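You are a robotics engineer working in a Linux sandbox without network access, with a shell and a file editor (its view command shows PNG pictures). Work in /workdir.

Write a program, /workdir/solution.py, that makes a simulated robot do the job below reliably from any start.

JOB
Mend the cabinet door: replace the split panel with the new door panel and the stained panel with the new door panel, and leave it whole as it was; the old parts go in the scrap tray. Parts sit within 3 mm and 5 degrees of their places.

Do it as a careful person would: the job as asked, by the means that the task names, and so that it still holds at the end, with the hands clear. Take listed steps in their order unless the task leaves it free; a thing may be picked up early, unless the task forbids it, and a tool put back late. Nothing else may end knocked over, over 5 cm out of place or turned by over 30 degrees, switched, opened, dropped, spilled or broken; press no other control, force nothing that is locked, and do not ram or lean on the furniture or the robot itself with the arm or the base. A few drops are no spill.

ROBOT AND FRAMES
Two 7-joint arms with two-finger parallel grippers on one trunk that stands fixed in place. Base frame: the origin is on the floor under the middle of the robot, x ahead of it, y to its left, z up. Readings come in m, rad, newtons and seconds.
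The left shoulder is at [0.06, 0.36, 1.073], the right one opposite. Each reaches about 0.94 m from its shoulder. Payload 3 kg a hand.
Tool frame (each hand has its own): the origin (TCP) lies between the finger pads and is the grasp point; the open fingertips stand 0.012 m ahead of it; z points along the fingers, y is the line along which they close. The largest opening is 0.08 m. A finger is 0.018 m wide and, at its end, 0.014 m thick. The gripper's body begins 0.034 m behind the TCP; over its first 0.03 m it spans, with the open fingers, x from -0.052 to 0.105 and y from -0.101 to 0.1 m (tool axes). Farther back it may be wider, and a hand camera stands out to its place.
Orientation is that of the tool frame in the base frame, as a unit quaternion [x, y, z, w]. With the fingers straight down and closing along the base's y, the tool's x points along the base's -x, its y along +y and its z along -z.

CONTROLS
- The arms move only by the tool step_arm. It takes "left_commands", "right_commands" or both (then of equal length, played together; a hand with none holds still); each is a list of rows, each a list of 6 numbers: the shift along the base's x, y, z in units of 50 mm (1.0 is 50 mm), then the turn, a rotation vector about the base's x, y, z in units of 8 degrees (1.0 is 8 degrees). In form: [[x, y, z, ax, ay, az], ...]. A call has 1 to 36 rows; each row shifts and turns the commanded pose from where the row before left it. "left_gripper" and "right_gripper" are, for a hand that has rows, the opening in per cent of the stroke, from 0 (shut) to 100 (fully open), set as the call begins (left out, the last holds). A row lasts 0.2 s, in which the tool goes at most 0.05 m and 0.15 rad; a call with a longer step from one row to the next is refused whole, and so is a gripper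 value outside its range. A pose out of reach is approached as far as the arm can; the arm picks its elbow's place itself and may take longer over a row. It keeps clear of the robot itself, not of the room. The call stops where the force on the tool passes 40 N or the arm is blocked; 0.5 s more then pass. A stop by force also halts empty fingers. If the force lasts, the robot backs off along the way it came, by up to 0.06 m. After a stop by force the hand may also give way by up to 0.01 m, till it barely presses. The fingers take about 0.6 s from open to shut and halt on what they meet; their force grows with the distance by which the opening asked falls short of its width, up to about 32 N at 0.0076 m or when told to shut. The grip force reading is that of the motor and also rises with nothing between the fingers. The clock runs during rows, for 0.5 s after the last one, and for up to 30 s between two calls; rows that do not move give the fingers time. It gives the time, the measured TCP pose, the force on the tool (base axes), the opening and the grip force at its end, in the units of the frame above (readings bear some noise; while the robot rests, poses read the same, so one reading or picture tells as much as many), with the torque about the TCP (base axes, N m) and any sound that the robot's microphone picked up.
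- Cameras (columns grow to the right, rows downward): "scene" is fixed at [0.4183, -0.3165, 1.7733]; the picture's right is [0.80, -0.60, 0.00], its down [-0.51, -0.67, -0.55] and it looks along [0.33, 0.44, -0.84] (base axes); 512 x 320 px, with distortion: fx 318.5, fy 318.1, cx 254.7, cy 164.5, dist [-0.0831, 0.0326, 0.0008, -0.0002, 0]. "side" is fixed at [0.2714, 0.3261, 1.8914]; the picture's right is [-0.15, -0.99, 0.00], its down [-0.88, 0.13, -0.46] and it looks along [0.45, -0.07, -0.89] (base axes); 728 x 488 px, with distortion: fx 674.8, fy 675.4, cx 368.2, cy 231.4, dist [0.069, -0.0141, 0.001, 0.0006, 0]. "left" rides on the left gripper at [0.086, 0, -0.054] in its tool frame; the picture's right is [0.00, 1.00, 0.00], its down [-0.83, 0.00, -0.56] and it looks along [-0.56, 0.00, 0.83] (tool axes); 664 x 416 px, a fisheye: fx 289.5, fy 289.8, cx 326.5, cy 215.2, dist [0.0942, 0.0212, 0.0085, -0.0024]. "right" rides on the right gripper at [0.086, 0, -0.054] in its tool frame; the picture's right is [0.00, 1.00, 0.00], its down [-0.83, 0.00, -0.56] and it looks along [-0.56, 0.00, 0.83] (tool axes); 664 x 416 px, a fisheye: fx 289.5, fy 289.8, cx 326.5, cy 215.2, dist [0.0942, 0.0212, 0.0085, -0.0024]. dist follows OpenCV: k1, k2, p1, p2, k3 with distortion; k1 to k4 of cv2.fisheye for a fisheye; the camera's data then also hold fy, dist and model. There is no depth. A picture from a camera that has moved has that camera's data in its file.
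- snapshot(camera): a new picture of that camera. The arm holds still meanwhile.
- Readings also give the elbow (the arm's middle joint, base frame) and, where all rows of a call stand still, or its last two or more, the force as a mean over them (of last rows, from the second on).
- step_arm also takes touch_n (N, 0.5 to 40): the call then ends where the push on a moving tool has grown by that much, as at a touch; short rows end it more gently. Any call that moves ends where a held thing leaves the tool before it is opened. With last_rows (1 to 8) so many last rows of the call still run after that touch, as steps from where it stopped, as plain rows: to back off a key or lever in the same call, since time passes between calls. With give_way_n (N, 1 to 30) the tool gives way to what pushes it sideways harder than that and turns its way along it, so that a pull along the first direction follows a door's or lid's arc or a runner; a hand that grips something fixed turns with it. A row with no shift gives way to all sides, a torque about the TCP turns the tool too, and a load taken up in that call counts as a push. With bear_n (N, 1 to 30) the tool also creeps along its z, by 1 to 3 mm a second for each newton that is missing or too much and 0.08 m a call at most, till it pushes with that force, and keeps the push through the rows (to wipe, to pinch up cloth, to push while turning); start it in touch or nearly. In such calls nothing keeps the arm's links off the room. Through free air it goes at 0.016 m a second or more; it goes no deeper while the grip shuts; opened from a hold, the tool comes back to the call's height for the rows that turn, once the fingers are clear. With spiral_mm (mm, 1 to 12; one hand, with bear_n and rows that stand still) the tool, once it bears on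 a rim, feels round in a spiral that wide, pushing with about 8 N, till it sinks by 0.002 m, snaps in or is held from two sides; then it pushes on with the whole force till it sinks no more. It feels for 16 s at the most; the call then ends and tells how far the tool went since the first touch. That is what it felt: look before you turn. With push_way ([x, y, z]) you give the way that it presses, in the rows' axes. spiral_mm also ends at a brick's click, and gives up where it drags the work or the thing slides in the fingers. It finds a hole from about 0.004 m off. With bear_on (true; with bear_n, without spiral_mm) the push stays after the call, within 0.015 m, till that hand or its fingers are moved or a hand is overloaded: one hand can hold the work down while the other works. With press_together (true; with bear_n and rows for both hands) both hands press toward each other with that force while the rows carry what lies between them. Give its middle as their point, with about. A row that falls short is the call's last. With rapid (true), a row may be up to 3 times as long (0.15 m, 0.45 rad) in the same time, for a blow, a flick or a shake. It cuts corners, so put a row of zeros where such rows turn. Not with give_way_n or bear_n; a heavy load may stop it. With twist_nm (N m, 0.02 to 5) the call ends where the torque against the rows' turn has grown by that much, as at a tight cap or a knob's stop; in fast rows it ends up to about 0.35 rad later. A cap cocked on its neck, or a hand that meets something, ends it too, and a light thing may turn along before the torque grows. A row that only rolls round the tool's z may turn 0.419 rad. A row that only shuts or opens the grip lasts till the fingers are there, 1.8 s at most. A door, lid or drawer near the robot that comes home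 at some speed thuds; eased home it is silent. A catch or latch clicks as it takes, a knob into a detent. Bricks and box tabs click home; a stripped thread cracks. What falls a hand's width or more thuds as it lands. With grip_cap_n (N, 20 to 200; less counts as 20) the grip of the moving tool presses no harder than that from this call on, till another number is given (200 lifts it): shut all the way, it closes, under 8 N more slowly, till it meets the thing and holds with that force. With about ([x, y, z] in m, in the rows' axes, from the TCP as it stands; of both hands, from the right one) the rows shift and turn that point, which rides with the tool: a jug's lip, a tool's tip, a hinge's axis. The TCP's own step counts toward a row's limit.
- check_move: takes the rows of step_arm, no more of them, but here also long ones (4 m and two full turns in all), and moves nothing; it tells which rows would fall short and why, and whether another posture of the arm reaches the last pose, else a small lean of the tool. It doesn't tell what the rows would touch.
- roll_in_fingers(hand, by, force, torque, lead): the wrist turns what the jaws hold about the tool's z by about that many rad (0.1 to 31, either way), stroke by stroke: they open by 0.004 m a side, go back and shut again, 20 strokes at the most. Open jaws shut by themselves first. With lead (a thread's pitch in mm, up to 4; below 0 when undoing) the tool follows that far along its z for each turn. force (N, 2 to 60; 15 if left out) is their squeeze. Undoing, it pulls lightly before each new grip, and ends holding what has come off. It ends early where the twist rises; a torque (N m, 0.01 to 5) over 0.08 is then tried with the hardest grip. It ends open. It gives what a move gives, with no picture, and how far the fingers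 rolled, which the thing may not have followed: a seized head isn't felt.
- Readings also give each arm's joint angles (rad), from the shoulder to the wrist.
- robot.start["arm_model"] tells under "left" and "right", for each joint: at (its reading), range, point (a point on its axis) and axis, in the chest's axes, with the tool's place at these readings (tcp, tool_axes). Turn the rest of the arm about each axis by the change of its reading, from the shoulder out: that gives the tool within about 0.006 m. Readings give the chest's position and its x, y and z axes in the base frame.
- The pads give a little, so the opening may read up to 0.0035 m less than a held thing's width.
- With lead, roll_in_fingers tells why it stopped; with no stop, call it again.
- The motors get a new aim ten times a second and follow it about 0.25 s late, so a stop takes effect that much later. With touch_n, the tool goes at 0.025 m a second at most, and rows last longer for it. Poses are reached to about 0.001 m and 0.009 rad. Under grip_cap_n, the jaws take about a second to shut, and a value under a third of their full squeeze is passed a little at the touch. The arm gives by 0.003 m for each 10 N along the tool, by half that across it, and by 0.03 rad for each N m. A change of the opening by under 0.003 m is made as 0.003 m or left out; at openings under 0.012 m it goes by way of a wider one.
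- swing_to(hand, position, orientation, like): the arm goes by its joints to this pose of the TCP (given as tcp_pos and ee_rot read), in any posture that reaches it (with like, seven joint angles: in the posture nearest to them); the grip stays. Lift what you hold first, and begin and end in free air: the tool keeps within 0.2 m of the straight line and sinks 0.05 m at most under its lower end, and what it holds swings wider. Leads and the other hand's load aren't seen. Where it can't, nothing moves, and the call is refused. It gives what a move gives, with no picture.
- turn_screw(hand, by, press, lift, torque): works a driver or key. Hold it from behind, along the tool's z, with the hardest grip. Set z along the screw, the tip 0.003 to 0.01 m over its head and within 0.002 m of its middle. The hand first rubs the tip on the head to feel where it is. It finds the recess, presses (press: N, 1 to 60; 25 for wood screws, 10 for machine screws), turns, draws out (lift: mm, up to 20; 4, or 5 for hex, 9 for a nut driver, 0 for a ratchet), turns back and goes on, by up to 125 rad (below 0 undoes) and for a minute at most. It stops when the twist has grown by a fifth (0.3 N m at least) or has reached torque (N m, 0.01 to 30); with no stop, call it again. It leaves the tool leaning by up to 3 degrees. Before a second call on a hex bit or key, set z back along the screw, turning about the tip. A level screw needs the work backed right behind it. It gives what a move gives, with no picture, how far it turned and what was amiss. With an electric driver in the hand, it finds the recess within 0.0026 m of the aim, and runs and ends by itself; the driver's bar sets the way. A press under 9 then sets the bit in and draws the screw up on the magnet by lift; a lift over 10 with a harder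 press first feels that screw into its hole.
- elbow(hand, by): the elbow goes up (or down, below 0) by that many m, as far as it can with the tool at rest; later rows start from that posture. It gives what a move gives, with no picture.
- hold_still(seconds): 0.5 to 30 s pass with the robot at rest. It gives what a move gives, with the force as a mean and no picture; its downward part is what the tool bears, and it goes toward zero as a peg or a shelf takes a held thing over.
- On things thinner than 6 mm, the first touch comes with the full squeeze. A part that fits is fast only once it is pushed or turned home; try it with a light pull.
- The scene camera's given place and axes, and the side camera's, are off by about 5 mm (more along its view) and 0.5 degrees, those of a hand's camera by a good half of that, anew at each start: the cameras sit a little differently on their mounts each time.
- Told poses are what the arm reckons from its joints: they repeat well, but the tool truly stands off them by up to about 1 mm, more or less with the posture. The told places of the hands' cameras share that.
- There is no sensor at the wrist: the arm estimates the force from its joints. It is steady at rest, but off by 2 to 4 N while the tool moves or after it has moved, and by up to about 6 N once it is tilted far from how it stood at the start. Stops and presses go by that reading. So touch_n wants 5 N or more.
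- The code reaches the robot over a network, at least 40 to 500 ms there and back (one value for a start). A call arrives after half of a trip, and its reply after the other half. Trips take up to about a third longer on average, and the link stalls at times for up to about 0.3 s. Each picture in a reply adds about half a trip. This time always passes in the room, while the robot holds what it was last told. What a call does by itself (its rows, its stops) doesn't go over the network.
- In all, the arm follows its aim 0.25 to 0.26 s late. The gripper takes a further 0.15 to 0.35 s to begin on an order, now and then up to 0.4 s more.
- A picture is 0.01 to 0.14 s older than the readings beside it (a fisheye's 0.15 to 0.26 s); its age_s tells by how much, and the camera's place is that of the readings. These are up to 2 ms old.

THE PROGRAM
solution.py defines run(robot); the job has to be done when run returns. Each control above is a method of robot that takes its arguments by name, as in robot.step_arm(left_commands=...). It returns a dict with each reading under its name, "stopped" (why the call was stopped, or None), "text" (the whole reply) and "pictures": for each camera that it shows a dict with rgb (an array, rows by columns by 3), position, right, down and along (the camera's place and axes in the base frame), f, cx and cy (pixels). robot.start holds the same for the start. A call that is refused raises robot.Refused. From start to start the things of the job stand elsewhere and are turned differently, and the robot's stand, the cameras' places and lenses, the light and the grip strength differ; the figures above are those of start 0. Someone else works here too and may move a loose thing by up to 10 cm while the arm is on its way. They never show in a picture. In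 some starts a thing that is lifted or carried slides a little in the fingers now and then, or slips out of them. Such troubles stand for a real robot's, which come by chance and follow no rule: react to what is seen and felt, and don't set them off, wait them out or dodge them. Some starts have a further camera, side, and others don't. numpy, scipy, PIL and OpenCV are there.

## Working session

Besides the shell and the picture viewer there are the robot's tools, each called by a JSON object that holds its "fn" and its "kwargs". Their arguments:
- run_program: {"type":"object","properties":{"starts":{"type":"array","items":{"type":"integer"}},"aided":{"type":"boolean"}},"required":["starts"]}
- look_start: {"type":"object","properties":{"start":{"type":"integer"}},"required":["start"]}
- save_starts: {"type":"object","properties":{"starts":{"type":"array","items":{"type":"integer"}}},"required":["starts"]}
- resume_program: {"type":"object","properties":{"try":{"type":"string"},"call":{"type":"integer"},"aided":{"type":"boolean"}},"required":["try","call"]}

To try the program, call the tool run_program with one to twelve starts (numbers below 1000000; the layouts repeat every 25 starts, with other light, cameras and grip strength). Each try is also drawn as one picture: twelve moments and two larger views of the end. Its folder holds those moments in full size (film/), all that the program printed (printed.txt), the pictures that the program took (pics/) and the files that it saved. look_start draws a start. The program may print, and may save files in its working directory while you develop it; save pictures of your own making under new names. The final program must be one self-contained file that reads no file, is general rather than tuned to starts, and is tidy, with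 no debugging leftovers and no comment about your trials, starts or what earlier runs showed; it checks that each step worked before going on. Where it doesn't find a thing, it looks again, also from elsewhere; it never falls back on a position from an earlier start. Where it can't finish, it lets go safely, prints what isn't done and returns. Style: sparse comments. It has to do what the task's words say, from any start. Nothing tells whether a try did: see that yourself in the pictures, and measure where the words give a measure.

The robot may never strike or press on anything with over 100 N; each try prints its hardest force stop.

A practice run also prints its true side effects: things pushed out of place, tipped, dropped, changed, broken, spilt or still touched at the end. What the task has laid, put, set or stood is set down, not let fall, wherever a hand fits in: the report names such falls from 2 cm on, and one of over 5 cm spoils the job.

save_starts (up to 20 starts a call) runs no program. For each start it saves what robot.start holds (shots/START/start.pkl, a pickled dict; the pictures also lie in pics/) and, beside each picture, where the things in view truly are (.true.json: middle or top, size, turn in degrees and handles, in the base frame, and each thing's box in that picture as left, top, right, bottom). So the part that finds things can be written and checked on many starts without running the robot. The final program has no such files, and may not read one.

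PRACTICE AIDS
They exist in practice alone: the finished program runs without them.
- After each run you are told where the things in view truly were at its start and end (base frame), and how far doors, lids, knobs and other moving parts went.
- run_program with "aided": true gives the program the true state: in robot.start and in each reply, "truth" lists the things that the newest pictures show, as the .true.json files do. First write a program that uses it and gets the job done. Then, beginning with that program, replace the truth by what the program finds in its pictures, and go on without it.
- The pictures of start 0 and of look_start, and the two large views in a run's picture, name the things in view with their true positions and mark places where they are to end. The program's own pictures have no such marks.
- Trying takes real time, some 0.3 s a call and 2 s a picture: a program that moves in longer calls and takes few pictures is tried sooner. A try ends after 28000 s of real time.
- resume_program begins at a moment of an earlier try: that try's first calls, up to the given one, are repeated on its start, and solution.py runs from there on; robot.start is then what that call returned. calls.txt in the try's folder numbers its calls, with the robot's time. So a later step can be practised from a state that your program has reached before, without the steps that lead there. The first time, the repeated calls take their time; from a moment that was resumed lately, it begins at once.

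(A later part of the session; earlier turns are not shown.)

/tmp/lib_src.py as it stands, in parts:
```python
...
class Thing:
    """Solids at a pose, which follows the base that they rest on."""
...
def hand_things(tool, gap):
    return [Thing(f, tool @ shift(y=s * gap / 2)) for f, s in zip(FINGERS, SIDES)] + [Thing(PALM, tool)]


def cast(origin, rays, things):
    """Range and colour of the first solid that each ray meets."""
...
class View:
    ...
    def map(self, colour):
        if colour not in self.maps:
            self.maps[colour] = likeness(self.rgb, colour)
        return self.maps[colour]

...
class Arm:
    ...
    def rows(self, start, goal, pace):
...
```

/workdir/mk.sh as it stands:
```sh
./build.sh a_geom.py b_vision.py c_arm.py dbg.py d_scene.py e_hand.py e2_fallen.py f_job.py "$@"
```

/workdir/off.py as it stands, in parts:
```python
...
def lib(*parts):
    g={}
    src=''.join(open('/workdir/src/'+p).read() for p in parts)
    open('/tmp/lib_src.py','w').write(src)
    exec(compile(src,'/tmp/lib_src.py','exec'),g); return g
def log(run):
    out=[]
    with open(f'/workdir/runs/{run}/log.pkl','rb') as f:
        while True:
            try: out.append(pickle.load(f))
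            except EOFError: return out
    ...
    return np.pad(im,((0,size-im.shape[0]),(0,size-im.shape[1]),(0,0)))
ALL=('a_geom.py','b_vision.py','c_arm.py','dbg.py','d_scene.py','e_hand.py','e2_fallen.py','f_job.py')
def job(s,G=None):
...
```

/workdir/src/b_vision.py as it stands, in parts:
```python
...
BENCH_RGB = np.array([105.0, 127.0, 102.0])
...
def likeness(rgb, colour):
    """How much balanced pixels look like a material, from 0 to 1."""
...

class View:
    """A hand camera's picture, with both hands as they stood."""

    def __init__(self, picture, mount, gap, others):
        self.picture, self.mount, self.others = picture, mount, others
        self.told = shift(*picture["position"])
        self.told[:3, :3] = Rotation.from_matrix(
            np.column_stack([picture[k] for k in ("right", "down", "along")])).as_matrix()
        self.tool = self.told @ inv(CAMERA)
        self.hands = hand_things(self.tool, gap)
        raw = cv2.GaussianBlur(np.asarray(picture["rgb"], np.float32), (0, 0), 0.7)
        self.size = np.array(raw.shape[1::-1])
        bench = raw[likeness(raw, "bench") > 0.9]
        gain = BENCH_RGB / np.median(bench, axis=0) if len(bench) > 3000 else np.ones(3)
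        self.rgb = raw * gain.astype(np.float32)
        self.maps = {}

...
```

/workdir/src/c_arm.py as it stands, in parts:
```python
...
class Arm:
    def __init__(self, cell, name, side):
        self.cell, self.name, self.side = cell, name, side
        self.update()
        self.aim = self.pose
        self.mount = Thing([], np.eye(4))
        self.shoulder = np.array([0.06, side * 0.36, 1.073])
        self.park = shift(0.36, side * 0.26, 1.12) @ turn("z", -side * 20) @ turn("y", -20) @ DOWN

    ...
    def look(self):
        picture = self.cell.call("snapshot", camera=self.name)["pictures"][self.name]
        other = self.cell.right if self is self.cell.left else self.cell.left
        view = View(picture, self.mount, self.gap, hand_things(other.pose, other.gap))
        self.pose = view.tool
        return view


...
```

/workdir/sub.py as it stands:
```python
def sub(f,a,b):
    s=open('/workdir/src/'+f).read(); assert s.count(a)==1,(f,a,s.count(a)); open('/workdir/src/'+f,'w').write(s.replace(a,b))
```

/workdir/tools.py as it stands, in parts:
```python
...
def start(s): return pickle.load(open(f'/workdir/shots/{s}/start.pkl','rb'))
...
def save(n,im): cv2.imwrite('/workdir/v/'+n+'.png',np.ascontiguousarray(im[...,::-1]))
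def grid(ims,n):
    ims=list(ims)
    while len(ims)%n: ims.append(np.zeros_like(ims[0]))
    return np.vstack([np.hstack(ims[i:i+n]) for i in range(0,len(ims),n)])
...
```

{"fn": "save_starts", "kwargs": {"starts": [1040,1041,1042,1043,1044,1045,1046,1047,1048,1049,1050,1051,1052,1053,1054,1055,1056,1057,1058,79]}}

```text
shots/1040: start.pkl, pics/000_scene.true.json, pics/000_right.true.json, pics/000_left.true.json, pics/000_side.true.json
shots/1041: start.pkl, pics/000_scene.true.json, pics/000_right.true.json, pics/000_left.true.json, pics/000_side.true.json
shots/1042: start.pkl, pics/000_scene.true.json, pics/000_right.true.json, pics/000_left.true.json, pics/000_side.true.json
shots/1043: start.pkl, pics/000_scene.true.json, pics/000_right.true.json, pics/000_left.true.json, pics/000_side.true.json
shots/1044: start.pkl, pics/000_scene.true.json, pics/000_right.true.json, pics/000_left.true.json, pics/000_side.true.json
shots/1045: start.pkl, pics/000_scene.true.json, pics/000_right.true.json, pics/000_left.true.json, pics/000_side.true.json
shots/1046: start.pkl, pics/000_scene.true.json, pics/000_right.true.json, pics/000_left.true.json, pics/000_side.true.json
shots/1047: start.pkl, pics/000_scene.true.json, pics/000_right.true.json, pics/000_left.true.json, pics/000_side.true.json
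shots/1048: start.pkl, pics/000_scene.true.json, pics/000_right.true.json, pics/000_left.true.json, pics/000_side.true.json
shots/1049: start.pkl, pics/000_scene.true.json, pics/000_right.true.json, pics/000_left.true.json, pics/000_side.true.json
shots/1050: start.pkl, pics/000_scene.true.json, pics/000_right.true.json, pics/000_left.true.json, pics/000_side.true.json
shots/1051: start.pkl, pics/000_scene.true.json, pics/000_right.true.json, pics/000_left.true.json, pics/000_side.true.json
shots/1052: start.pkl, pics/000_scene.true.json, pics/000_right.true.json, pics/000_left.true.json, pics/000_side.true.json
shots/1053: start.pkl, pics/000_scene.true.json, pics/000_right.true.json, pics/000_left.true.json, pics/000_side.true.json
shots/1054: start.pkl, pics/000_scene.true.json, pics/000_right.true.json, pics/000_left.true.json, pics/000_side.true.json
shots/1055: start.pkl, pics/000_scene.true.json, pics/000_right.true.json, pics/000_left.true.json, pics/000_side.true.json
shots/1056: start.pkl, pics/000_scene.true.json, pics/000_right.true.json, pics/000_left.true.json, pics/000_side.true.json
shots/1057: start.pkl, pics/000_scene.true.json, pics/000_right.true.json, pics/000_left.true.json, pics/000_side.true.json
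shots/1058: start.pkl, pics/000_scene.true.json, pics/000_right.true.json, pics/000_left.true.json, pics/000_side.true.json
shots/79: start.pkl, pics/000_scene.true.json, pics/000_right.true.json, pics/000_left.true.json, pics/000_side.true.json
```

```bash
cd /workdir && cat > /tmp/cast.py <<'E'
from off import *
G=lib(*ALL[:3]); rows=[]
for s in sorted(map(int,os.listdir('shots'))):
    S=tools.start(s)
    for cam in ('left','right'):
        raw=cv2.GaussianBlur(np.asarray(S['pictures'][cam]['rgb'],np.float32),(0,0),.7)
        hand=np.median(np.r_[raw[-16:,50:130].reshape(-1,3),raw[-16:,-130:-50].reshape(-1,3)],0)
        l=np.log(raw+4); h=np.log(hand+4)
        e=(l-h)@[-.5,1,-.5]
        m=(e>0.13)&(raw[...,1]>50)
        b=np.log(np.median(raw[m],0)+4) if m.sum()>3000 else np.full(3,np.nan)
        rows.append([s,cam=='right',h[0]-h[1],h[1]-h[2],hand[1],b[0]-b[1],b[1]-b[2],np.exp(b[1])-4,m.sum()])
R=np.array(rows); np.save('/tmp/cast.npy',R); np.set_printoptions(suppress=True,precision=3,linewidth=150)
print(len(R))
for name,v in dict(hand_rg=R[:,2],hand_gb=R[:,3],hand_g=R[:,4],bench_rg=R[:,5],bench_gb=R[:,6],bench_g=R[:,7],rel_rg=R[:,5]-R[:,2],rel_gb=R[:,6]-R[:,3],rel_g=R[:,7]/R[:,4],n=R[:,8]).items():
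    print(name,np.nanpercentile(v,[0,2,10,50,90,98,100]))
print(R[np.argsort(R[:,6])[:8]]); print(R[np.argsort(-np.nan_to_num(R[:,5],nan=-1))[:8]])
E
python3 /tmp/cast.py
```

```text
210
hand_rg [-0.308 -0.089 -0.049 -0.017  0.025  0.049  0.076]
hand_gb [-0.146 -0.026 -0.005  0.037  0.076  0.101  0.13 ]
hand_g [ 95.578 135.457 145.498 165.461 190.762 200.832 213.32 ]
bench_rg [-0.506 -0.276 -0.241 -0.203 -0.159 -0.134 -0.126]
bench_gb [-0.02   0.103  0.122  0.161  0.206  0.226  0.244]
bench_g [104.9   126.692 139.637 156.034 174.926 185.006 192.33 ]
rel_rg [-0.223 -0.21  -0.201 -0.187 -0.178 -0.171 -0.158]
rel_gb [0.072 0.087 0.106 0.128 0.144 0.152 0.156]
rel_g [0.783 0.804 0.848 0.946 1.051 1.103 1.147]
n [11181.   23921.9  31198.6  45647.5  59459.2  72029.38 81565.  ]
[[   79.        0.       -0.308    -0.146   184.431    -0.506    -0.02    162.644 35918.   ]
 [  912.        0.       -0.095    -0.036   153.4      -0.288     0.089   155.96  55365.   ]
 [  912.        1.       -0.111    -0.032   164.619    -0.319     0.09    149.526 56426.   ]
 [ 1007.        0.       -0.095    -0.035   183.428    -0.291     0.098   165.135 52068.   ]
 [ 1000.        1.       -0.037    -0.027   172.739    -0.216     0.102   157.096 45973.   ]
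 [  916.        1.       -0.042    -0.02    171.697    -0.24      0.105   160.461 65251.   ]
 [  916.        0.       -0.068    -0.011   158.657    -0.262     0.106   156.648 51889.   ]
 [    6.        1.       -0.062    -0.01    159.194    -0.257     0.109   151.171 36439.   ]]
[[ 1002.        1.        0.061     0.093   160.639    -0.126     0.218   171.966 30764.   ]
 [  911.        0.        0.076     0.067   180.15     -0.128     0.199   153.399 23840.   ]
 [ 1020.        1.        0.052     0.07    183.719    -0.13      0.185   185.413 41531.   ]
 [ 1017.        0.        0.045     0.064   189.593    -0.132     0.197   168.169 53252.   ]
 [   13.        0.        0.05      0.052   168.27     -0.133     0.198   141.911 45425.   ]
 [ 1032.        1.        0.043     0.058   185.625    -0.137     0.2     171.027 28210.   ]
 [ 1028.        1.        0.051     0.06    193.81     -0.138     0.188   175.392 43859.   ]
 [   24.        1.        0.047     0.111   143.558    -0.139     0.236   137.06  59787.   ]]
```

```bash
cd /workdir && cat > /tmp/cast2.py <<'E'
from off import *
np.set_printoptions(suppress=True,precision=3,linewidth=150)
rows=[]
for s in sorted(map(int,os.listdir('shots'))):
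    S=tools.start(s)
    for cam in ('left','right'):
        g=np.asarray(S['pictures'][cam]['rgb'],np.float32).mean(-1)
        patch=np.r_[g[-16:,50:130],g[-16:,-130:-50]]
        noise=np.median(abs(cv2.Laplacian(patch,cv2.CV_32F)))
        # sharpness: the steepest edges at the finger pads against their contrast
        f=g[280:370,170:500]; a=cv2.GaussianBlur(f,(0,0),.7); b=cv2.GaussianBlur(f,(0,0),3)
        gr=lambda x: np.percentile(np.hypot(*np.gradient(x)),99)
        rows.append([s,cam=='right',noise,gr(a)/gr(b),np.mean(g>250),np.percentile(f,3)])
R=np.array(rows)
for i,n in ((2,'noise'),(3,'sharp'),(4,'sat'),(5,'black')):
    o=np.argsort(R[:,i]); print(n,np.percentile(R[:,i],[0,2,10,50,90,98,100]),R[o[:3],0],R[o[-3:],0])
rows=[]
for run in [r for r in sorted(os.listdir('runs')) if r[:3] in('057','061')]:
    for e in log(run):
        if e['control']=='snapshot':
            raw=cv2.GaussianBlur(np.asarray(list(e['pictures'].values())[0]['rgb'],np.float32),(0,0),.7)
            hand=np.median(np.r_[raw[-16:,50:130].reshape(-1,3),raw[-16:,-130:-50].reshape(-1,3)],0)
            l=np.log(raw+4); h=np.log(hand+4); m=((l-h)@[-.5,1,-.5]>0.13)&(raw[...,1]>50)
            b=np.log(np.median(raw[m],0)+4)-h
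            rows.append([b[0]-b[1],b[1]-b[2],np.exp(b[1]),m.sum()])
print(np.percentile(rows,[0,1,10,50,90,99,100],axis=0).T)
E
python3 /tmp/cast2.py
```

```text
noise [1.333 1.667 2.    3.667 5.667 6.333 7.   ] [ 910. 1056. 1037.] [1058.    0. 1026.]
sharp [2.033 2.121 2.284 2.662 3.022 3.14  3.288] [ 901. 1043.  911.] [ 905. 1040. 1030.]
sat [0.    0.    0.    0.    0.02  0.041 0.061] [0. 1. 2.] [ 903. 1043. 1046.]
black [28.333 37.727 41.667 47.667 54.366 57.607 61.333] [  23. 1057.  913.] [   8. 1020.   21.]
[[      nan       nan       nan       nan       nan       nan       nan]
 [      nan       nan       nan       nan       nan       nan       nan]
 [      nan       nan       nan       nan       nan       nan       nan]
 [     0.        0.    14744.4   59229.   107342.   140219.32 193694.  ]]
numpy/_core/fromnumeric.py:3860: RuntimeWarning: Mean of empty slice.
  return _methods._mean(a, axis=axis, dtype=dtype,
numpy/_core/_methods.py:136: RuntimeWarning: invalid value encountered in divide
  ret = um.true_divide(
```

```bash
cd /workdir && cat > /tmp/cast3.py <<'E'
from off import *
import warnings; warnings.simplefilter('ignore')
np.set_printoptions(suppress=True,precision=3,linewidth=150)
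rows=[]; pics=[]
for run in [r for r in sorted(os.listdir('runs')) if r[:3] in('057','061')]:
    for i,e in enumerate(log(run)):
        if e['control']=='snapshot':
            im=list(e['pictures'].values())[0]['rgb']
            raw=cv2.GaussianBlur(np.asarray(im,np.float32),(0,0),.7)
            hand=np.median(np.r_[raw[-16:,50:130].reshape(-1,3),raw[-16:,-130:-50].reshape(-1,3)],0)
            l=np.log(raw+4); h=np.log(hand+4); m=((l-h)@[-.5,1,-.5]>0.13)&(raw[...,1]>50)
            b=np.log(np.median(raw[m],0)+4)-h
            rows.append([b[0]-b[1],b[1]-b[2],np.exp(b[1]),m.sum()]); pics.append((run,i+1,im[::2,::2][::-1,::-1].copy(),e['where'][1:3]))
R=np.array(rows)
print(np.nanpercentile(R,[0,1,10,50,90,99,100],axis=0).T)
o=list(np.argsort(R[:,3])[:4])+list(np.argsort(np.nan_to_num(R[:,1],nan=1))[:4])+list(np.argsort(-np.nan_to_num(R[:,2]))[:4])
for k in o: print(pics[k][0],pics[k][1],pics[k][3],R[k])
save('a',grid([pics[k][2] for k in o],4))
E
python3 /tmp/cast3.py
```

```text
[[    -0.708     -0.639     -0.25      -0.195     -0.172     -0.151     -0.07 ]
 [    -0.321     -0.226      0.034      0.116      0.15       0.193      0.222]
 [     0.327      0.443      0.647      0.873      1.11       1.487      1.757]
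 [     0.         0.     14744.4    59229.    107342.    140219.32  193694.   ]]
057_start5 207 ['look:661', 'look:829'] [nan nan nan  0.]
057_start5 205 ['look:661', 'look:829'] [nan nan nan  0.]
057_start5 120 ['look:661', 'look:829'] [nan nan nan  0.]
057_start5 45 ['look:661', 'look:829'] [nan nan nan  0.]
061_start78 53 ['look:849', 'set_down:1192'] [   -0.676    -0.321     1.498 15581.   ]
057_start62 52 ['look:661', 'look:829'] [   -0.637    -0.315     1.345 23300.   ]
057_start62 57 ['look:661', 'look:829'] [   -0.708    -0.312     1.507 54702.   ]
057_start1 57 ['look:661', 'look:829'] [   -0.704    -0.309     1.384 56371.   ]
057_start5 53 ['look:661', 'look:829'] [   -0.613    -0.155     1.757 23313.   ]
057_start62 190 ['look:661', 'look:829'] [   -0.467    -0.121     1.735 45198.   ]
057_start5 58 ['look:661', 'look:829'] [   -0.646    -0.207     1.638 75073.   ]
057_start5 148 ['look:661', 'look:829'] [   -0.626    -0.202     1.602 86386.   ]
```

View /workdir/v/a.png

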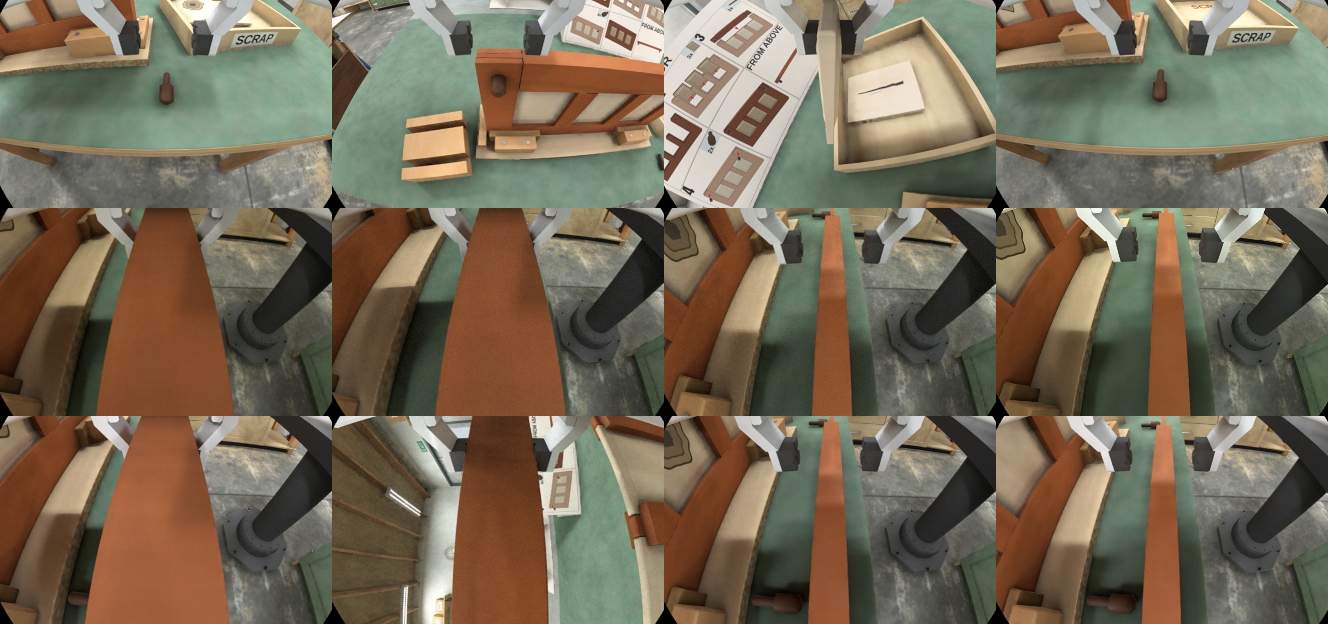

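```bash
cd /workdir && python3 - <<'E'
from sub import sub
sub('b_vision.py','''class View:
    """A hand camera's picture, with both hands as they stood."""

    def __init__(self, picture, mount, gap, others):
''','''def balance(rgb, gain=None):
    """The gain that gives the bench its usual colour. Without a first guess, the greenest patches count as bench."""
    if gain is None:
        smooth = cv2.GaussianBlur(rgb, (0, 0), 3)
        green = np.log(smooth + 4) @ [-1, 2, -1] - 9 * (smooth[..., 1] < 0.8 * np.median(smooth[..., 1]))
        gain = BENCH_RGB / np.median(smooth[green > np.percentile(green, 94)], axis=0)
    bench = rgb[likeness(rgb * gain, "bench") > 0.9]
    return BENCH_RGB / np.median(bench, axis=0) if len(bench) > 3000 else gain


class View:
    """A hand camera's picture, with both hands as they stood."""

    def __init__(self, picture, mount, gap, others, gain=None):
''')
sub('b_vision.py','''        bench = raw[likeness(raw, "bench") > 0.9]
        gain = BENCH_RGB / np.median(bench, axis=0) if len(bench) > 3000 else np.ones(3)
        self.rgb = raw * gain.astype(np.float32)
''','''        self.gain = balance(raw, gain)
        self.rgb = raw * self.gain.astype(np.float32)
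''')
sub('c_arm.py','''        self.mount = Thing([], np.eye(4))
''','''        self.mount, self.gain = Thing([], np.eye(4)), None
''')
sub('c_arm.py','''hand_things(other.pose, other.gap))
        self.pose = view.tool
''','''hand_things(other.pose, other.gap), self.gain)
        self.pose = view.tool
        if self.gain is None:
            self.gain = view.gain
''')
E
cat > /tmp/bal.py <<'E'
from off import *
np.set_printoptions(suppress=True,precision=3,linewidth=150)
G=lib(*ALL[:3]); lk,B=G['likeness'],G['BENCH_RGB']
def old(raw):
    b=raw[lk(raw,'bench')>.9]; return B/np.median(b,0) if len(b)>3000 else np.ones(3)
D=[];E=[];rng=np.random.default_rng(0)
for run in [r for r in sorted(os.listdir('runs')) if r[:3] in('060','061','059')]:
    first={}
    for i,e in enumerate(log(run)):
        if e['control']=='snapshot':
            cam=e['args']['camera']; im=np.asarray(e['pictures'][cam]['rgb'],np.float32); raw=cv2.GaussianBlur(im,(0,0),.7)
            if cam not in first:
                first[cam]=G['balance'](raw)
                for k in range(3):
                    c=np.exp(rng.normal(0,.2,3)); r2=cv2.GaussianBlur(np.clip(im*c,0,255).astype(np.float32),(0,0),.7)
                    E.append(np.log(G['balance'](r2)*c/first[cam]))
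            elif i%5: continue
            if run!='061_start79':
                d=np.log(G['balance'](raw,first[cam])/old(raw)); D.append(np.r_[d[0]-d[1],d[1]-d[2],d[1]])
                if abs(D[-1][:2]).max()>.03 or abs(d[1])>.12: print(run,i+1,e['where'][2:4],D[-1])
print(len(D),np.percentile(D,[0,1,10,50,90,99,100],axis=0).T); print(np.percentile(E,[0,1,10,50,90,99,100],axis=0).T)
E
python3 /tmp/bal.py | tail -32
```

```text
059_start13 146 ['look:829', 'approach:958'] [-0.014  0.003  0.153]
060_start68 14 ['survey:984', 'persist:1493'] [ 0.006  0.035 -0.15 ]
060_start68 66 ['scrap:1630', 'persist:1493'] [ 0.019  0.052 -0.213]
060_start75 15 ['survey:984', 'persist:1493'] [ 0.045  0.073 -0.218]
060_start75 66 ['inspect:1016', 'scrap:1630'] [ 0.007  0.018 -0.126]
354 [[-0.014 -0.007 -0.002  0.     0.002  0.007  0.045]
 [-0.009 -0.002 -0.     0.     0.002  0.017  0.073]
 [-0.218 -0.122 -0.007 -0.     0.003  0.019  0.153]]
[[-0.321 -0.07  -0.02  -0.     0.     0.064  0.228]
 [-0.437 -0.183 -0.022  0.     0.     0.076  0.355]
 [-0.514 -0.133 -0.019  0.     0.     0.068  0.35 ]]
```

```bash
cd /workdir && cat > /tmp/bal2.py <<'E'
from off import *
G=lib(*ALL[:3]); lk,B=G['likeness'],G['BENCH_RGB']; ims=[]
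for run,n in (('060_start68',14),('060_start75',15)):
    e=log(run)[n-1]; im=list(e['pictures'].values())[0]['rgb']; raw=cv2.GaussianBlur(np.asarray(im,np.float32),(0,0),.7)
    g=G['balance'](raw)
    for m in (None,lk(raw,'bench')>.9,lk(raw*g,'bench')>.9):
        a=im.copy()
        if m is not None: a[m]=(255,0,255); print(np.median(raw[m],0),m.sum())
        ims.append(cv2.resize(a[::-1,::-1],None,fx=.6,fy=.6))
save('a',grid(ims,3))
E
python3 /tmp/bal2.py
```

```text
[119.63359 155.68372 136.90692] 8861
[138.0617  180.82166 164.70444] 27522
[121.25349 150.99844 131.31645] 3344
[144.17392 187.71565 175.63889] 26426
```

View /workdir/v/a.png

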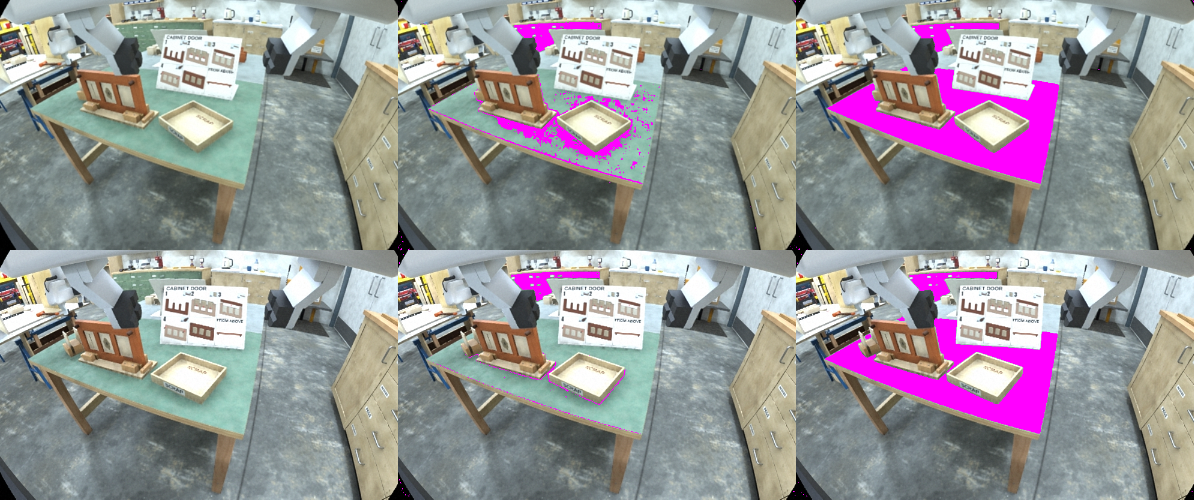

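```bash
cd /workdir && ./mk.sh && cp -r src bak/v4f && echo ok
```

```text
ok
```

{"fn": "run_program", "kwargs": {"starts": [79,84,85,86,87,88,89,90,91,92]}}

```text
start 79: the program ran to its end; ended at 540 s after 218 calls; force stops 0; side effects: none; picture: runs/065_start79/film.png
truly, at the start (base frame, m): door rail middle [0.71, 0.24, 0.911], turned -90.0 degrees; door panel middle [0.631, 0.537, 0.802], turned -119.0 degrees; door panel middle [0.684, 0.509, 0.802], turned -119.0 degrees; door panel middle [0.71, 0.139, 0.841], turned -90.0 degrees; walnut peg middle [0.7, 0.399, 0.911], turned -90.0 degrees; walnut peg middle [0.7, 0.081, 0.911], turned -90.0 degrees; split panel middle [0.71, 0.341, 0.841], turned -90.0 degrees; stained panel middle [0.71, 0.24, 0.841], turned -90.0 degrees; scrap tray inside top [0.745, -0.09, 0.746], turned -82.0 degrees
truly, at the end (base frame, m): door rail middle [0.709, 0.24, 0.911], turned -90.0 degrees; door panel middle [0.71, 0.341, 0.841], turned -90.0 degrees; door panel middle [0.71, 0.239, 0.841], turned -90.0 degrees; door panel middle [0.71, 0.138, 0.841], turned -90.0 degrees; walnut peg middle [0.7, 0.398, 0.911], turned -90.0 degrees; walnut peg middle [0.7, 0.08, 0.911], turned -90.0 degrees; split panel middle [0.771, -0.087, 0.752], turned 96.0 degrees; stained panel middle [0.77, -0.057, 0.763], turned -83.0 degrees; scrap tray inside top [0.745, -0.09, 0.746], turned -82.0 degrees; panelled door frame middle [0.71, 0.239, 0.842], turned -90.0 degrees; panel stand middle [0.657, 0.523, 0.764], turned -119.0 degrees

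start 84: the program ran to its end; ended at 480 s after 219 calls; force stops 0; side effects: none; picture: runs/065_start84/film.png
truly, at the start (base frame, m): door rail middle [0.71, 0.24, 0.911], turned -90.0 degrees; door panel middle [0.622, 0.544, 0.802], turned -60.0 degrees; door panel middle [0.674, 0.573, 0.802], turned -60.0 degrees; door panel middle [0.71, 0.139, 0.841], turned -90.0 degrees; walnut peg middle [0.7, 0.399, 0.911], turned -90.0 degrees; walnut peg middle [0.7, 0.081, 0.911], turned -90.0 degrees; split panel middle [0.71, 0.341, 0.841], turned -90.0 degrees; stained panel middle [0.71, 0.24, 0.841], turned -90.0 degrees; scrap tray inside top [0.792, -0.088, 0.746], turned -82.0 degrees; panel stand middle [0.648, 0.558, 0.764], turned -60.0 degrees; panelled door frame middle [0.71, 0.24, 0.842], turned -90.0 degrees
truly, at the end (base frame, m): door rail middle [0.709, 0.239, 0.911], turned -90.0 degrees; door panel middle [0.709, 0.34, 0.841], turned -90.0 degrees; door panel middle [0.709, 0.239, 0.841], turned -90.0 degrees; door panel middle [0.71, 0.138, 0.841], turned -90.0 degrees; walnut peg middle [0.7, 0.398, 0.911], turned -90.0 degrees; walnut peg middle [0.7, 0.08, 0.911], turned -90.0 degrees; split panel middle [0.808, -0.061, 0.752], turned 97.0 degrees; stained panel middle [0.816, -0.057, 0.764], turned -83.0 degrees; scrap tray inside top [0.792, -0.088, 0.746], turned -82.0 degrees; panelled door frame middle [0.71, 0.239, 0.842], turned -90.0 degrees; panel stand middle [0.647, 0.558, 0.764], turned -60.0 degrees

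start 85: the program ran to its end; ended at 511 s after 219 calls; force stops 0; side effects: none; picture: runs/065_start85/film.png
truly, at the start (base frame, m): door rail middle [0.71, 0.24, 0.911], turned -90.0 degrees; door panel middle [0.705, 0.525, 0.802], turned -112.0 degrees; door panel middle [0.761, 0.502, 0.802], turned -112.0 degrees; door panel middle [0.71, 0.139, 0.841], turned -90.0 degrees; walnut peg middle [0.7, 0.399, 0.911], turned -90.0 degrees; walnut peg middle [0.7, 0.081, 0.911], turned -90.0 degrees; split panel middle [0.71, 0.341, 0.841], turned -90.0 degrees; stained panel middle [0.71, 0.24, 0.841], turned -90.0 degrees; scrap tray inside top [0.711, -0.131, 0.746], turned -93.0 degrees; scrap tray middle [0.711, -0.131, 0.757], turned -93.0 degrees; panelled door frame middle [0.71, 0.24, 0.842], turned -90.0 degrees
truly, at the end (base frame, m): door rail middle [0.709, 0.241, 0.911], turned -90.0 degrees; door panel middle [0.71, 0.342, 0.841], turned -90.0 degrees; door panel middle [0.71, 0.242, 0.841], turned -90.0 degrees; door panel middle [0.71, 0.14, 0.841], turned -90.0 degrees; walnut peg middle [0.7, 0.4, 0.911], turned -90.0 degrees; walnut peg middle [0.7, 0.082, 0.911], turned -90.0 degrees; split panel middle [0.734, -0.084, 0.752], turned 86.0 degrees; stained panel middle [0.738, -0.161, 0.755], turned -93.0 degrees; scrap tray inside top [0.711, -0.131, 0.746], turned -93.0 degrees; panelled door frame middle [0.71, 0.241, 0.842], turned -90.0 degrees; panel stand middle [0.733, 0.514, 0.764], turned -112.0 degrees

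start 86: the program ran to its end; ended at 544 s after 222 calls; force stops 0; side effects: none; picture: runs/065_start86/film.png
truly, at the start (base frame, m): door rail middle [0.71, 0.29, 0.911], turned -90.0 degrees; door panel middle [0.697, 0.601, 0.802], turned -108.0 degrees; door panel middle [0.754, 0.582, 0.802], turned -108.0 degrees; door panel middle [0.71, 0.189, 0.841], turned -90.0 degrees; walnut peg middle [0.7, 0.449, 0.911], turned -90.0 degrees; walnut peg middle [0.7, 0.131, 0.911], turned -90.0 degrees; split panel middle [0.71, 0.391, 0.841], turned -90.0 degrees; stained panel middle [0.71, 0.29, 0.841], turned -90.0 degrees; scrap tray inside top [0.699, -0.091, 0.746], turned -113.0 degrees
truly, at the end (base frame, m): door rail middle [0.709, 0.289, 0.911], turned -90.0 degrees; door panel middle [0.709, 0.39, 0.841], turned -90.0 degrees; door panel middle [0.71, 0.288, 0.841], turned -90.0 degrees; door panel middle [0.71, 0.188, 0.841], turned -90.0 degrees; walnut peg middle [0.7, 0.448, 0.911], turned -90.0 degrees; walnut peg middle [0.7, 0.13, 0.911], turned -90.0 degrees; split panel middle [0.737, -0.055, 0.752], turned 64.0 degrees; stained panel middle [0.714, -0.13, 0.754], turned -113.0 degrees; scrap tray inside top [0.699, -0.091, 0.746], turned -113.0 degrees; panelled door frame middle [0.71, 0.289, 0.842], turned -90.0 degrees; panel stand middle [0.726, 0.592, 0.764], turned -108.0 degrees

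start 87: the program ran to its end; ended at 545 s after 220 calls; force stops 0; side effects: none; picture: runs/065_start87/film.png
truly, at the start (base frame, m): door rail middle [0.71, 0.29, 0.911], turned -90.0 degrees; door panel middle [0.71, 0.595, 0.802], turned -112.0 degrees; door panel middle [0.766, 0.573, 0.802], turned -112.0 degrees; door panel middle [0.71, 0.189, 0.841], turned -90.0 degrees; walnut peg middle [0.7, 0.449, 0.911], turned -90.0 degrees; walnut peg middle [0.7, 0.131, 0.911], turned -90.0 degrees; split panel middle [0.71, 0.391, 0.841], turned -90.0 degrees; stained panel middle [0.71, 0.29, 0.841], turned -90.0 degrees; scrap tray inside top [0.739, -0.066, 0.746], turned -80.0 degrees
truly, at the end (base frame, m): door rail middle [0.71, 0.289, 0.911], turned -90.0 degrees; door panel middle [0.71, 0.39, 0.841], turned -90.0 degrees; door panel middle [0.71, 0.289, 0.841], turned -90.0 degrees; door panel middle [0.71, 0.188, 0.841], turned -90.0 degrees; walnut peg middle [0.7, 0.448, 0.911], turned -90.0 degrees; walnut peg middle [0.7, 0.13, 0.911], turned -90.0 degrees; split panel middle [0.751, -0.016, 0.752], turned 96.0 degrees; stained panel middle [0.775, -0.106, 0.752], turned -81.0 degrees; scrap tray inside top [0.739, -0.066, 0.746], turned -80.0 degrees; panelled door frame middle [0.71, 0.289, 0.842], turned -90.0 degrees; panel stand middle [0.738, 0.584, 0.764], turned -112.0 degrees

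start 88: the program ran to its end; ended at 532 s after 232 calls; force stops 0; side effects: none; picture: runs/065_start88/film.png
truly, at the start (base frame, m): door rail middle [0.71, 0.29, 0.911], turned -90.0 degrees; door panel middle [0.658, 0.568, 0.802], turned -88.0 degrees; door panel middle [0.718, 0.571, 0.802], turned -88.0 degrees; door panel middle [0.71, 0.189, 0.841], turned -90.0 degrees; walnut peg middle [0.7, 0.449, 0.911], turned -90.0 degrees; walnut peg middle [0.7, 0.131, 0.911], turned -90.0 degrees; split panel middle [0.71, 0.391, 0.841], turned -90.0 degrees; stained panel middle [0.71, 0.29, 0.841], turned -90.0 degrees; scrap tray inside top [0.666, -0.094, 0.746], turned -91.0 degrees; scrap tray middle [0.666, -0.094, 0.757], turned -91.0 degrees; panelled door frame middle [0.71, 0.29, 0.842], turned -90.0 degrees; leaflet middle [0.973, 0.035, 0.873], turned -78.0 degrees
truly, at the end (base frame, m): door rail middle [0.71, 0.29, 0.911], turned -90.0 degrees; door panel middle [0.71, 0.39, 0.841], turned -90.0 degrees; door panel middle [0.71, 0.29, 0.841], turned -90.0 degrees; door panel middle [0.71, 0.189, 0.841], turned -90.0 degrees; walnut peg middle [0.7, 0.449, 0.911], turned -90.0 degrees; walnut peg middle [0.7, 0.131, 0.911], turned -90.0 degrees; split panel middle [0.681, -0.047, 0.752], turned 87.0 degrees; stained panel middle [0.695, -0.124, 0.755], turned -91.0 degrees; scrap tray inside top [0.667, -0.094, 0.746], turned -91.0 degrees; panelled door frame middle [0.71, 0.29, 0.842], turned -90.0 degrees; panel stand middle [0.688, 0.57, 0.764], turned -88.0 degrees

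start 89: the program ran to its end; ended at 485 s after 223 calls; force stops 0; side effects: none; picture: runs/065_start89/film.png
truly, at the start (base frame, m): door rail middle [0.71, 0.29, 0.911], turned -90.0 degrees; door panel middle [0.678, 0.647, 0.802], turned -114.0 degrees; door panel middle [0.733, 0.623, 0.802], turned -114.0 degrees; door panel middle [0.71, 0.189, 0.841], turned -90.0 degrees; walnut peg middle [0.7, 0.449, 0.911], turned -90.0 degrees; walnut peg middle [0.7, 0.131, 0.911], turned -90.0 degrees; split panel middle [0.71, 0.391, 0.841], turned -90.0 degrees; stained panel middle [0.71, 0.29, 0.841], turned -90.0 degrees; scrap tray inside top [0.682, -0.075, 0.746], turned -99.0 degrees; scrap tray middle [0.682, -0.075, 0.757], turned -99.0 degrees; panelled door frame middle [0.71, 0.29, 0.842], turned -90.0 degrees
truly, at the end (base frame, m): door rail middle [0.709, 0.289, 0.911], turned -90.0 degrees; door panel middle [0.71, 0.39, 0.841], turned -90.0 degrees; door panel middle [0.709, 0.289, 0.841], turned -90.0 degrees; door panel middle [0.71, 0.188, 0.841], turned -90.0 degrees; walnut peg middle [0.7, 0.448, 0.911], turned -90.0 degrees; walnut peg middle [0.7, 0.13, 0.911], turned -90.0 degrees; split panel middle [0.714, -0.033, 0.752], turned 79.0 degrees; stained panel middle [0.706, -0.108, 0.755], turned -99.0 degrees; scrap tray inside top [0.682, -0.075, 0.746], turned -99.0 degrees; panelled door frame middle [0.71, 0.289, 0.842], turned -90.0 degrees; panel stand middle [0.704, 0.635, 0.764], turned -114.0 degrees

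start 90: the program ran to its end; ended at 581 s after 242 calls; force stops 0; side effects: door peg1 on the floor; picture: runs/065_start90/film.png
truly, at the start (base frame, m): door rail middle [0.71, 0.29, 0.911], turned -90.0 degrees; door panel middle [0.701, 0.554, 0.802], turned -80.0 degrees; door panel middle [0.76, 0.564, 0.802], turned -80.0 degrees; door panel middle [0.71, 0.189, 0.841], turned -90.0 degrees; walnut peg middle [0.7, 0.449, 0.911], turned -90.0 degrees; walnut peg middle [0.7, 0.131, 0.911], turned -90.0 degrees; split panel middle [0.71, 0.391, 0.841], turned -90.0 degrees; stained panel middle [0.71, 0.29, 0.841], turned -90.0 degrees; scrap tray inside top [0.76, -0.095, 0.746], turned -98.0 degrees
truly, at the end (base frame, m): door rail middle [0.709, 0.289, 0.911], turned -90.0 degrees; door panel middle [0.709, 0.39, 0.841], turned -90.0 degrees; door panel middle [0.709, 0.289, 0.841], turned -90.0 degrees; door panel middle [0.709, 0.188, 0.841], turned -90.0 degrees; walnut peg middle [0.265, 0.736, 0.007], turned 28.0 degrees; walnut peg middle [0.7, 0.13, 0.911], turned -90.0 degrees; split panel middle [0.792, -0.051, 0.752], turned 78.0 degrees; stained panel middle [0.774, -0.131, 0.754], turned -97.0 degrees; scrap tray inside top [0.76, -0.095, 0.746], turned -98.0 degrees; scrap tray middle [0.76, -0.095, 0.757], turned -98.0 degrees; panelled door frame middle [0.71, 0.289, 0.842], turned -90.0 degrees
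Stopped because a part is nowhere to be seen. Not done: put the first peg back.

start 91: the program ran to its end; ended at 501 s after 220 calls; force stops 0; side effects: none; picture: runs/065_start91/film.png
truly, at the start (base frame, m): door rail middle [0.71, 0.29, 0.911], turned -90.0 degrees; door panel middle [0.607, 0.59, 0.802], turned -92.0 degrees; door panel middle [0.667, 0.588, 0.802], turned -92.0 degrees; door panel middle [0.71, 0.189, 0.841], turned -90.0 degrees; walnut peg middle [0.7, 0.449, 0.911], turned -90.0 degrees; walnut peg middle [0.7, 0.131, 0.911], turned -90.0 degrees; split panel middle [0.71, 0.391, 0.841], turned -90.0 degrees; stained panel middle [0.71, 0.29, 0.841], turned -90.0 degrees; scrap tray inside top [0.725, -0.094, 0.746], turned -66.0 degrees; panel stand middle [0.637, 0.589, 0.764], turned -92.0 degrees
truly, at the end (base frame, m): door rail middle [0.709, 0.289, 0.911], turned -90.0 degrees; door panel middle [0.71, 0.39, 0.841], turned -90.0 degrees; door panel middle [0.71, 0.289, 0.841], turned -90.0 degrees; door panel middle [0.71, 0.189, 0.841], turned -90.0 degrees; walnut peg middle [0.7, 0.449, 0.911], turned -90.0 degrees; walnut peg middle [0.7, 0.131, 0.911], turned -90.0 degrees; split panel middle [0.729, -0.04, 0.752], turned 110.0 degrees; stained panel middle [0.754, -0.089, 0.758], turned -68.0 degrees; scrap tray inside top [0.725, -0.094, 0.746], turned -66.0 degrees; panelled door frame middle [0.71, 0.29, 0.842], turned -90.0 degrees; panel stand middle [0.637, 0.589, 0.764], turned -92.0 degrees

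start 92: the program ran to its end; ended at 548 s after 221 calls; force stops 0; side effects: none; picture: runs/065_start92/film.png
truly, at the start (base frame, m): door rail middle [0.71, 0.29, 0.911], turned -90.0 degrees; door panel middle [0.681, 0.605, 0.802], turned -127.0 degrees; door panel middle [0.729, 0.569, 0.802], turned -127.0 degrees; door panel middle [0.71, 0.189, 0.841], turned -90.0 degrees; walnut peg middle [0.7, 0.449, 0.911], turned -90.0 degrees; walnut peg middle [0.7, 0.131, 0.911], turned -90.0 degrees; split panel middle [0.71, 0.391, 0.841], turned -90.0 degrees; stained panel middle [0.71, 0.29, 0.841], turned -90.0 degrees; scrap tray inside top [0.697, -0.032, 0.746], turned -89.0 degrees
truly, at the end (base frame, m): door rail middle [0.71, 0.289, 0.911], turned -90.0 degrees; door panel middle [0.71, 0.39, 0.841], turned -90.0 degrees; door panel middle [0.71, 0.289, 0.841], turned -90.0 degrees; door panel middle [0.71, 0.188, 0.841], turned -90.0 degrees; walnut peg middle [0.7, 0.448, 0.911], turned -90.0 degrees; walnut peg middle [0.7, 0.13, 0.911], turned -90.0 degrees; split panel middle [0.722, -0.033, 0.752], turned 86.0 degrees; stained panel middle [0.726, -0.084, 0.759], turned -89.0 degrees; scrap tray inside top [0.697, -0.032, 0.746], turned -89.0 degrees; panelled door frame middle [0.71, 0.289, 0.842], turned -90.0 degrees; panel stand middle [0.705, 0.587, 0.764], turned -127.0 degrees; scrap tray middle [0.697, -0.032, 0.757], turned -89.0 degrees
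```

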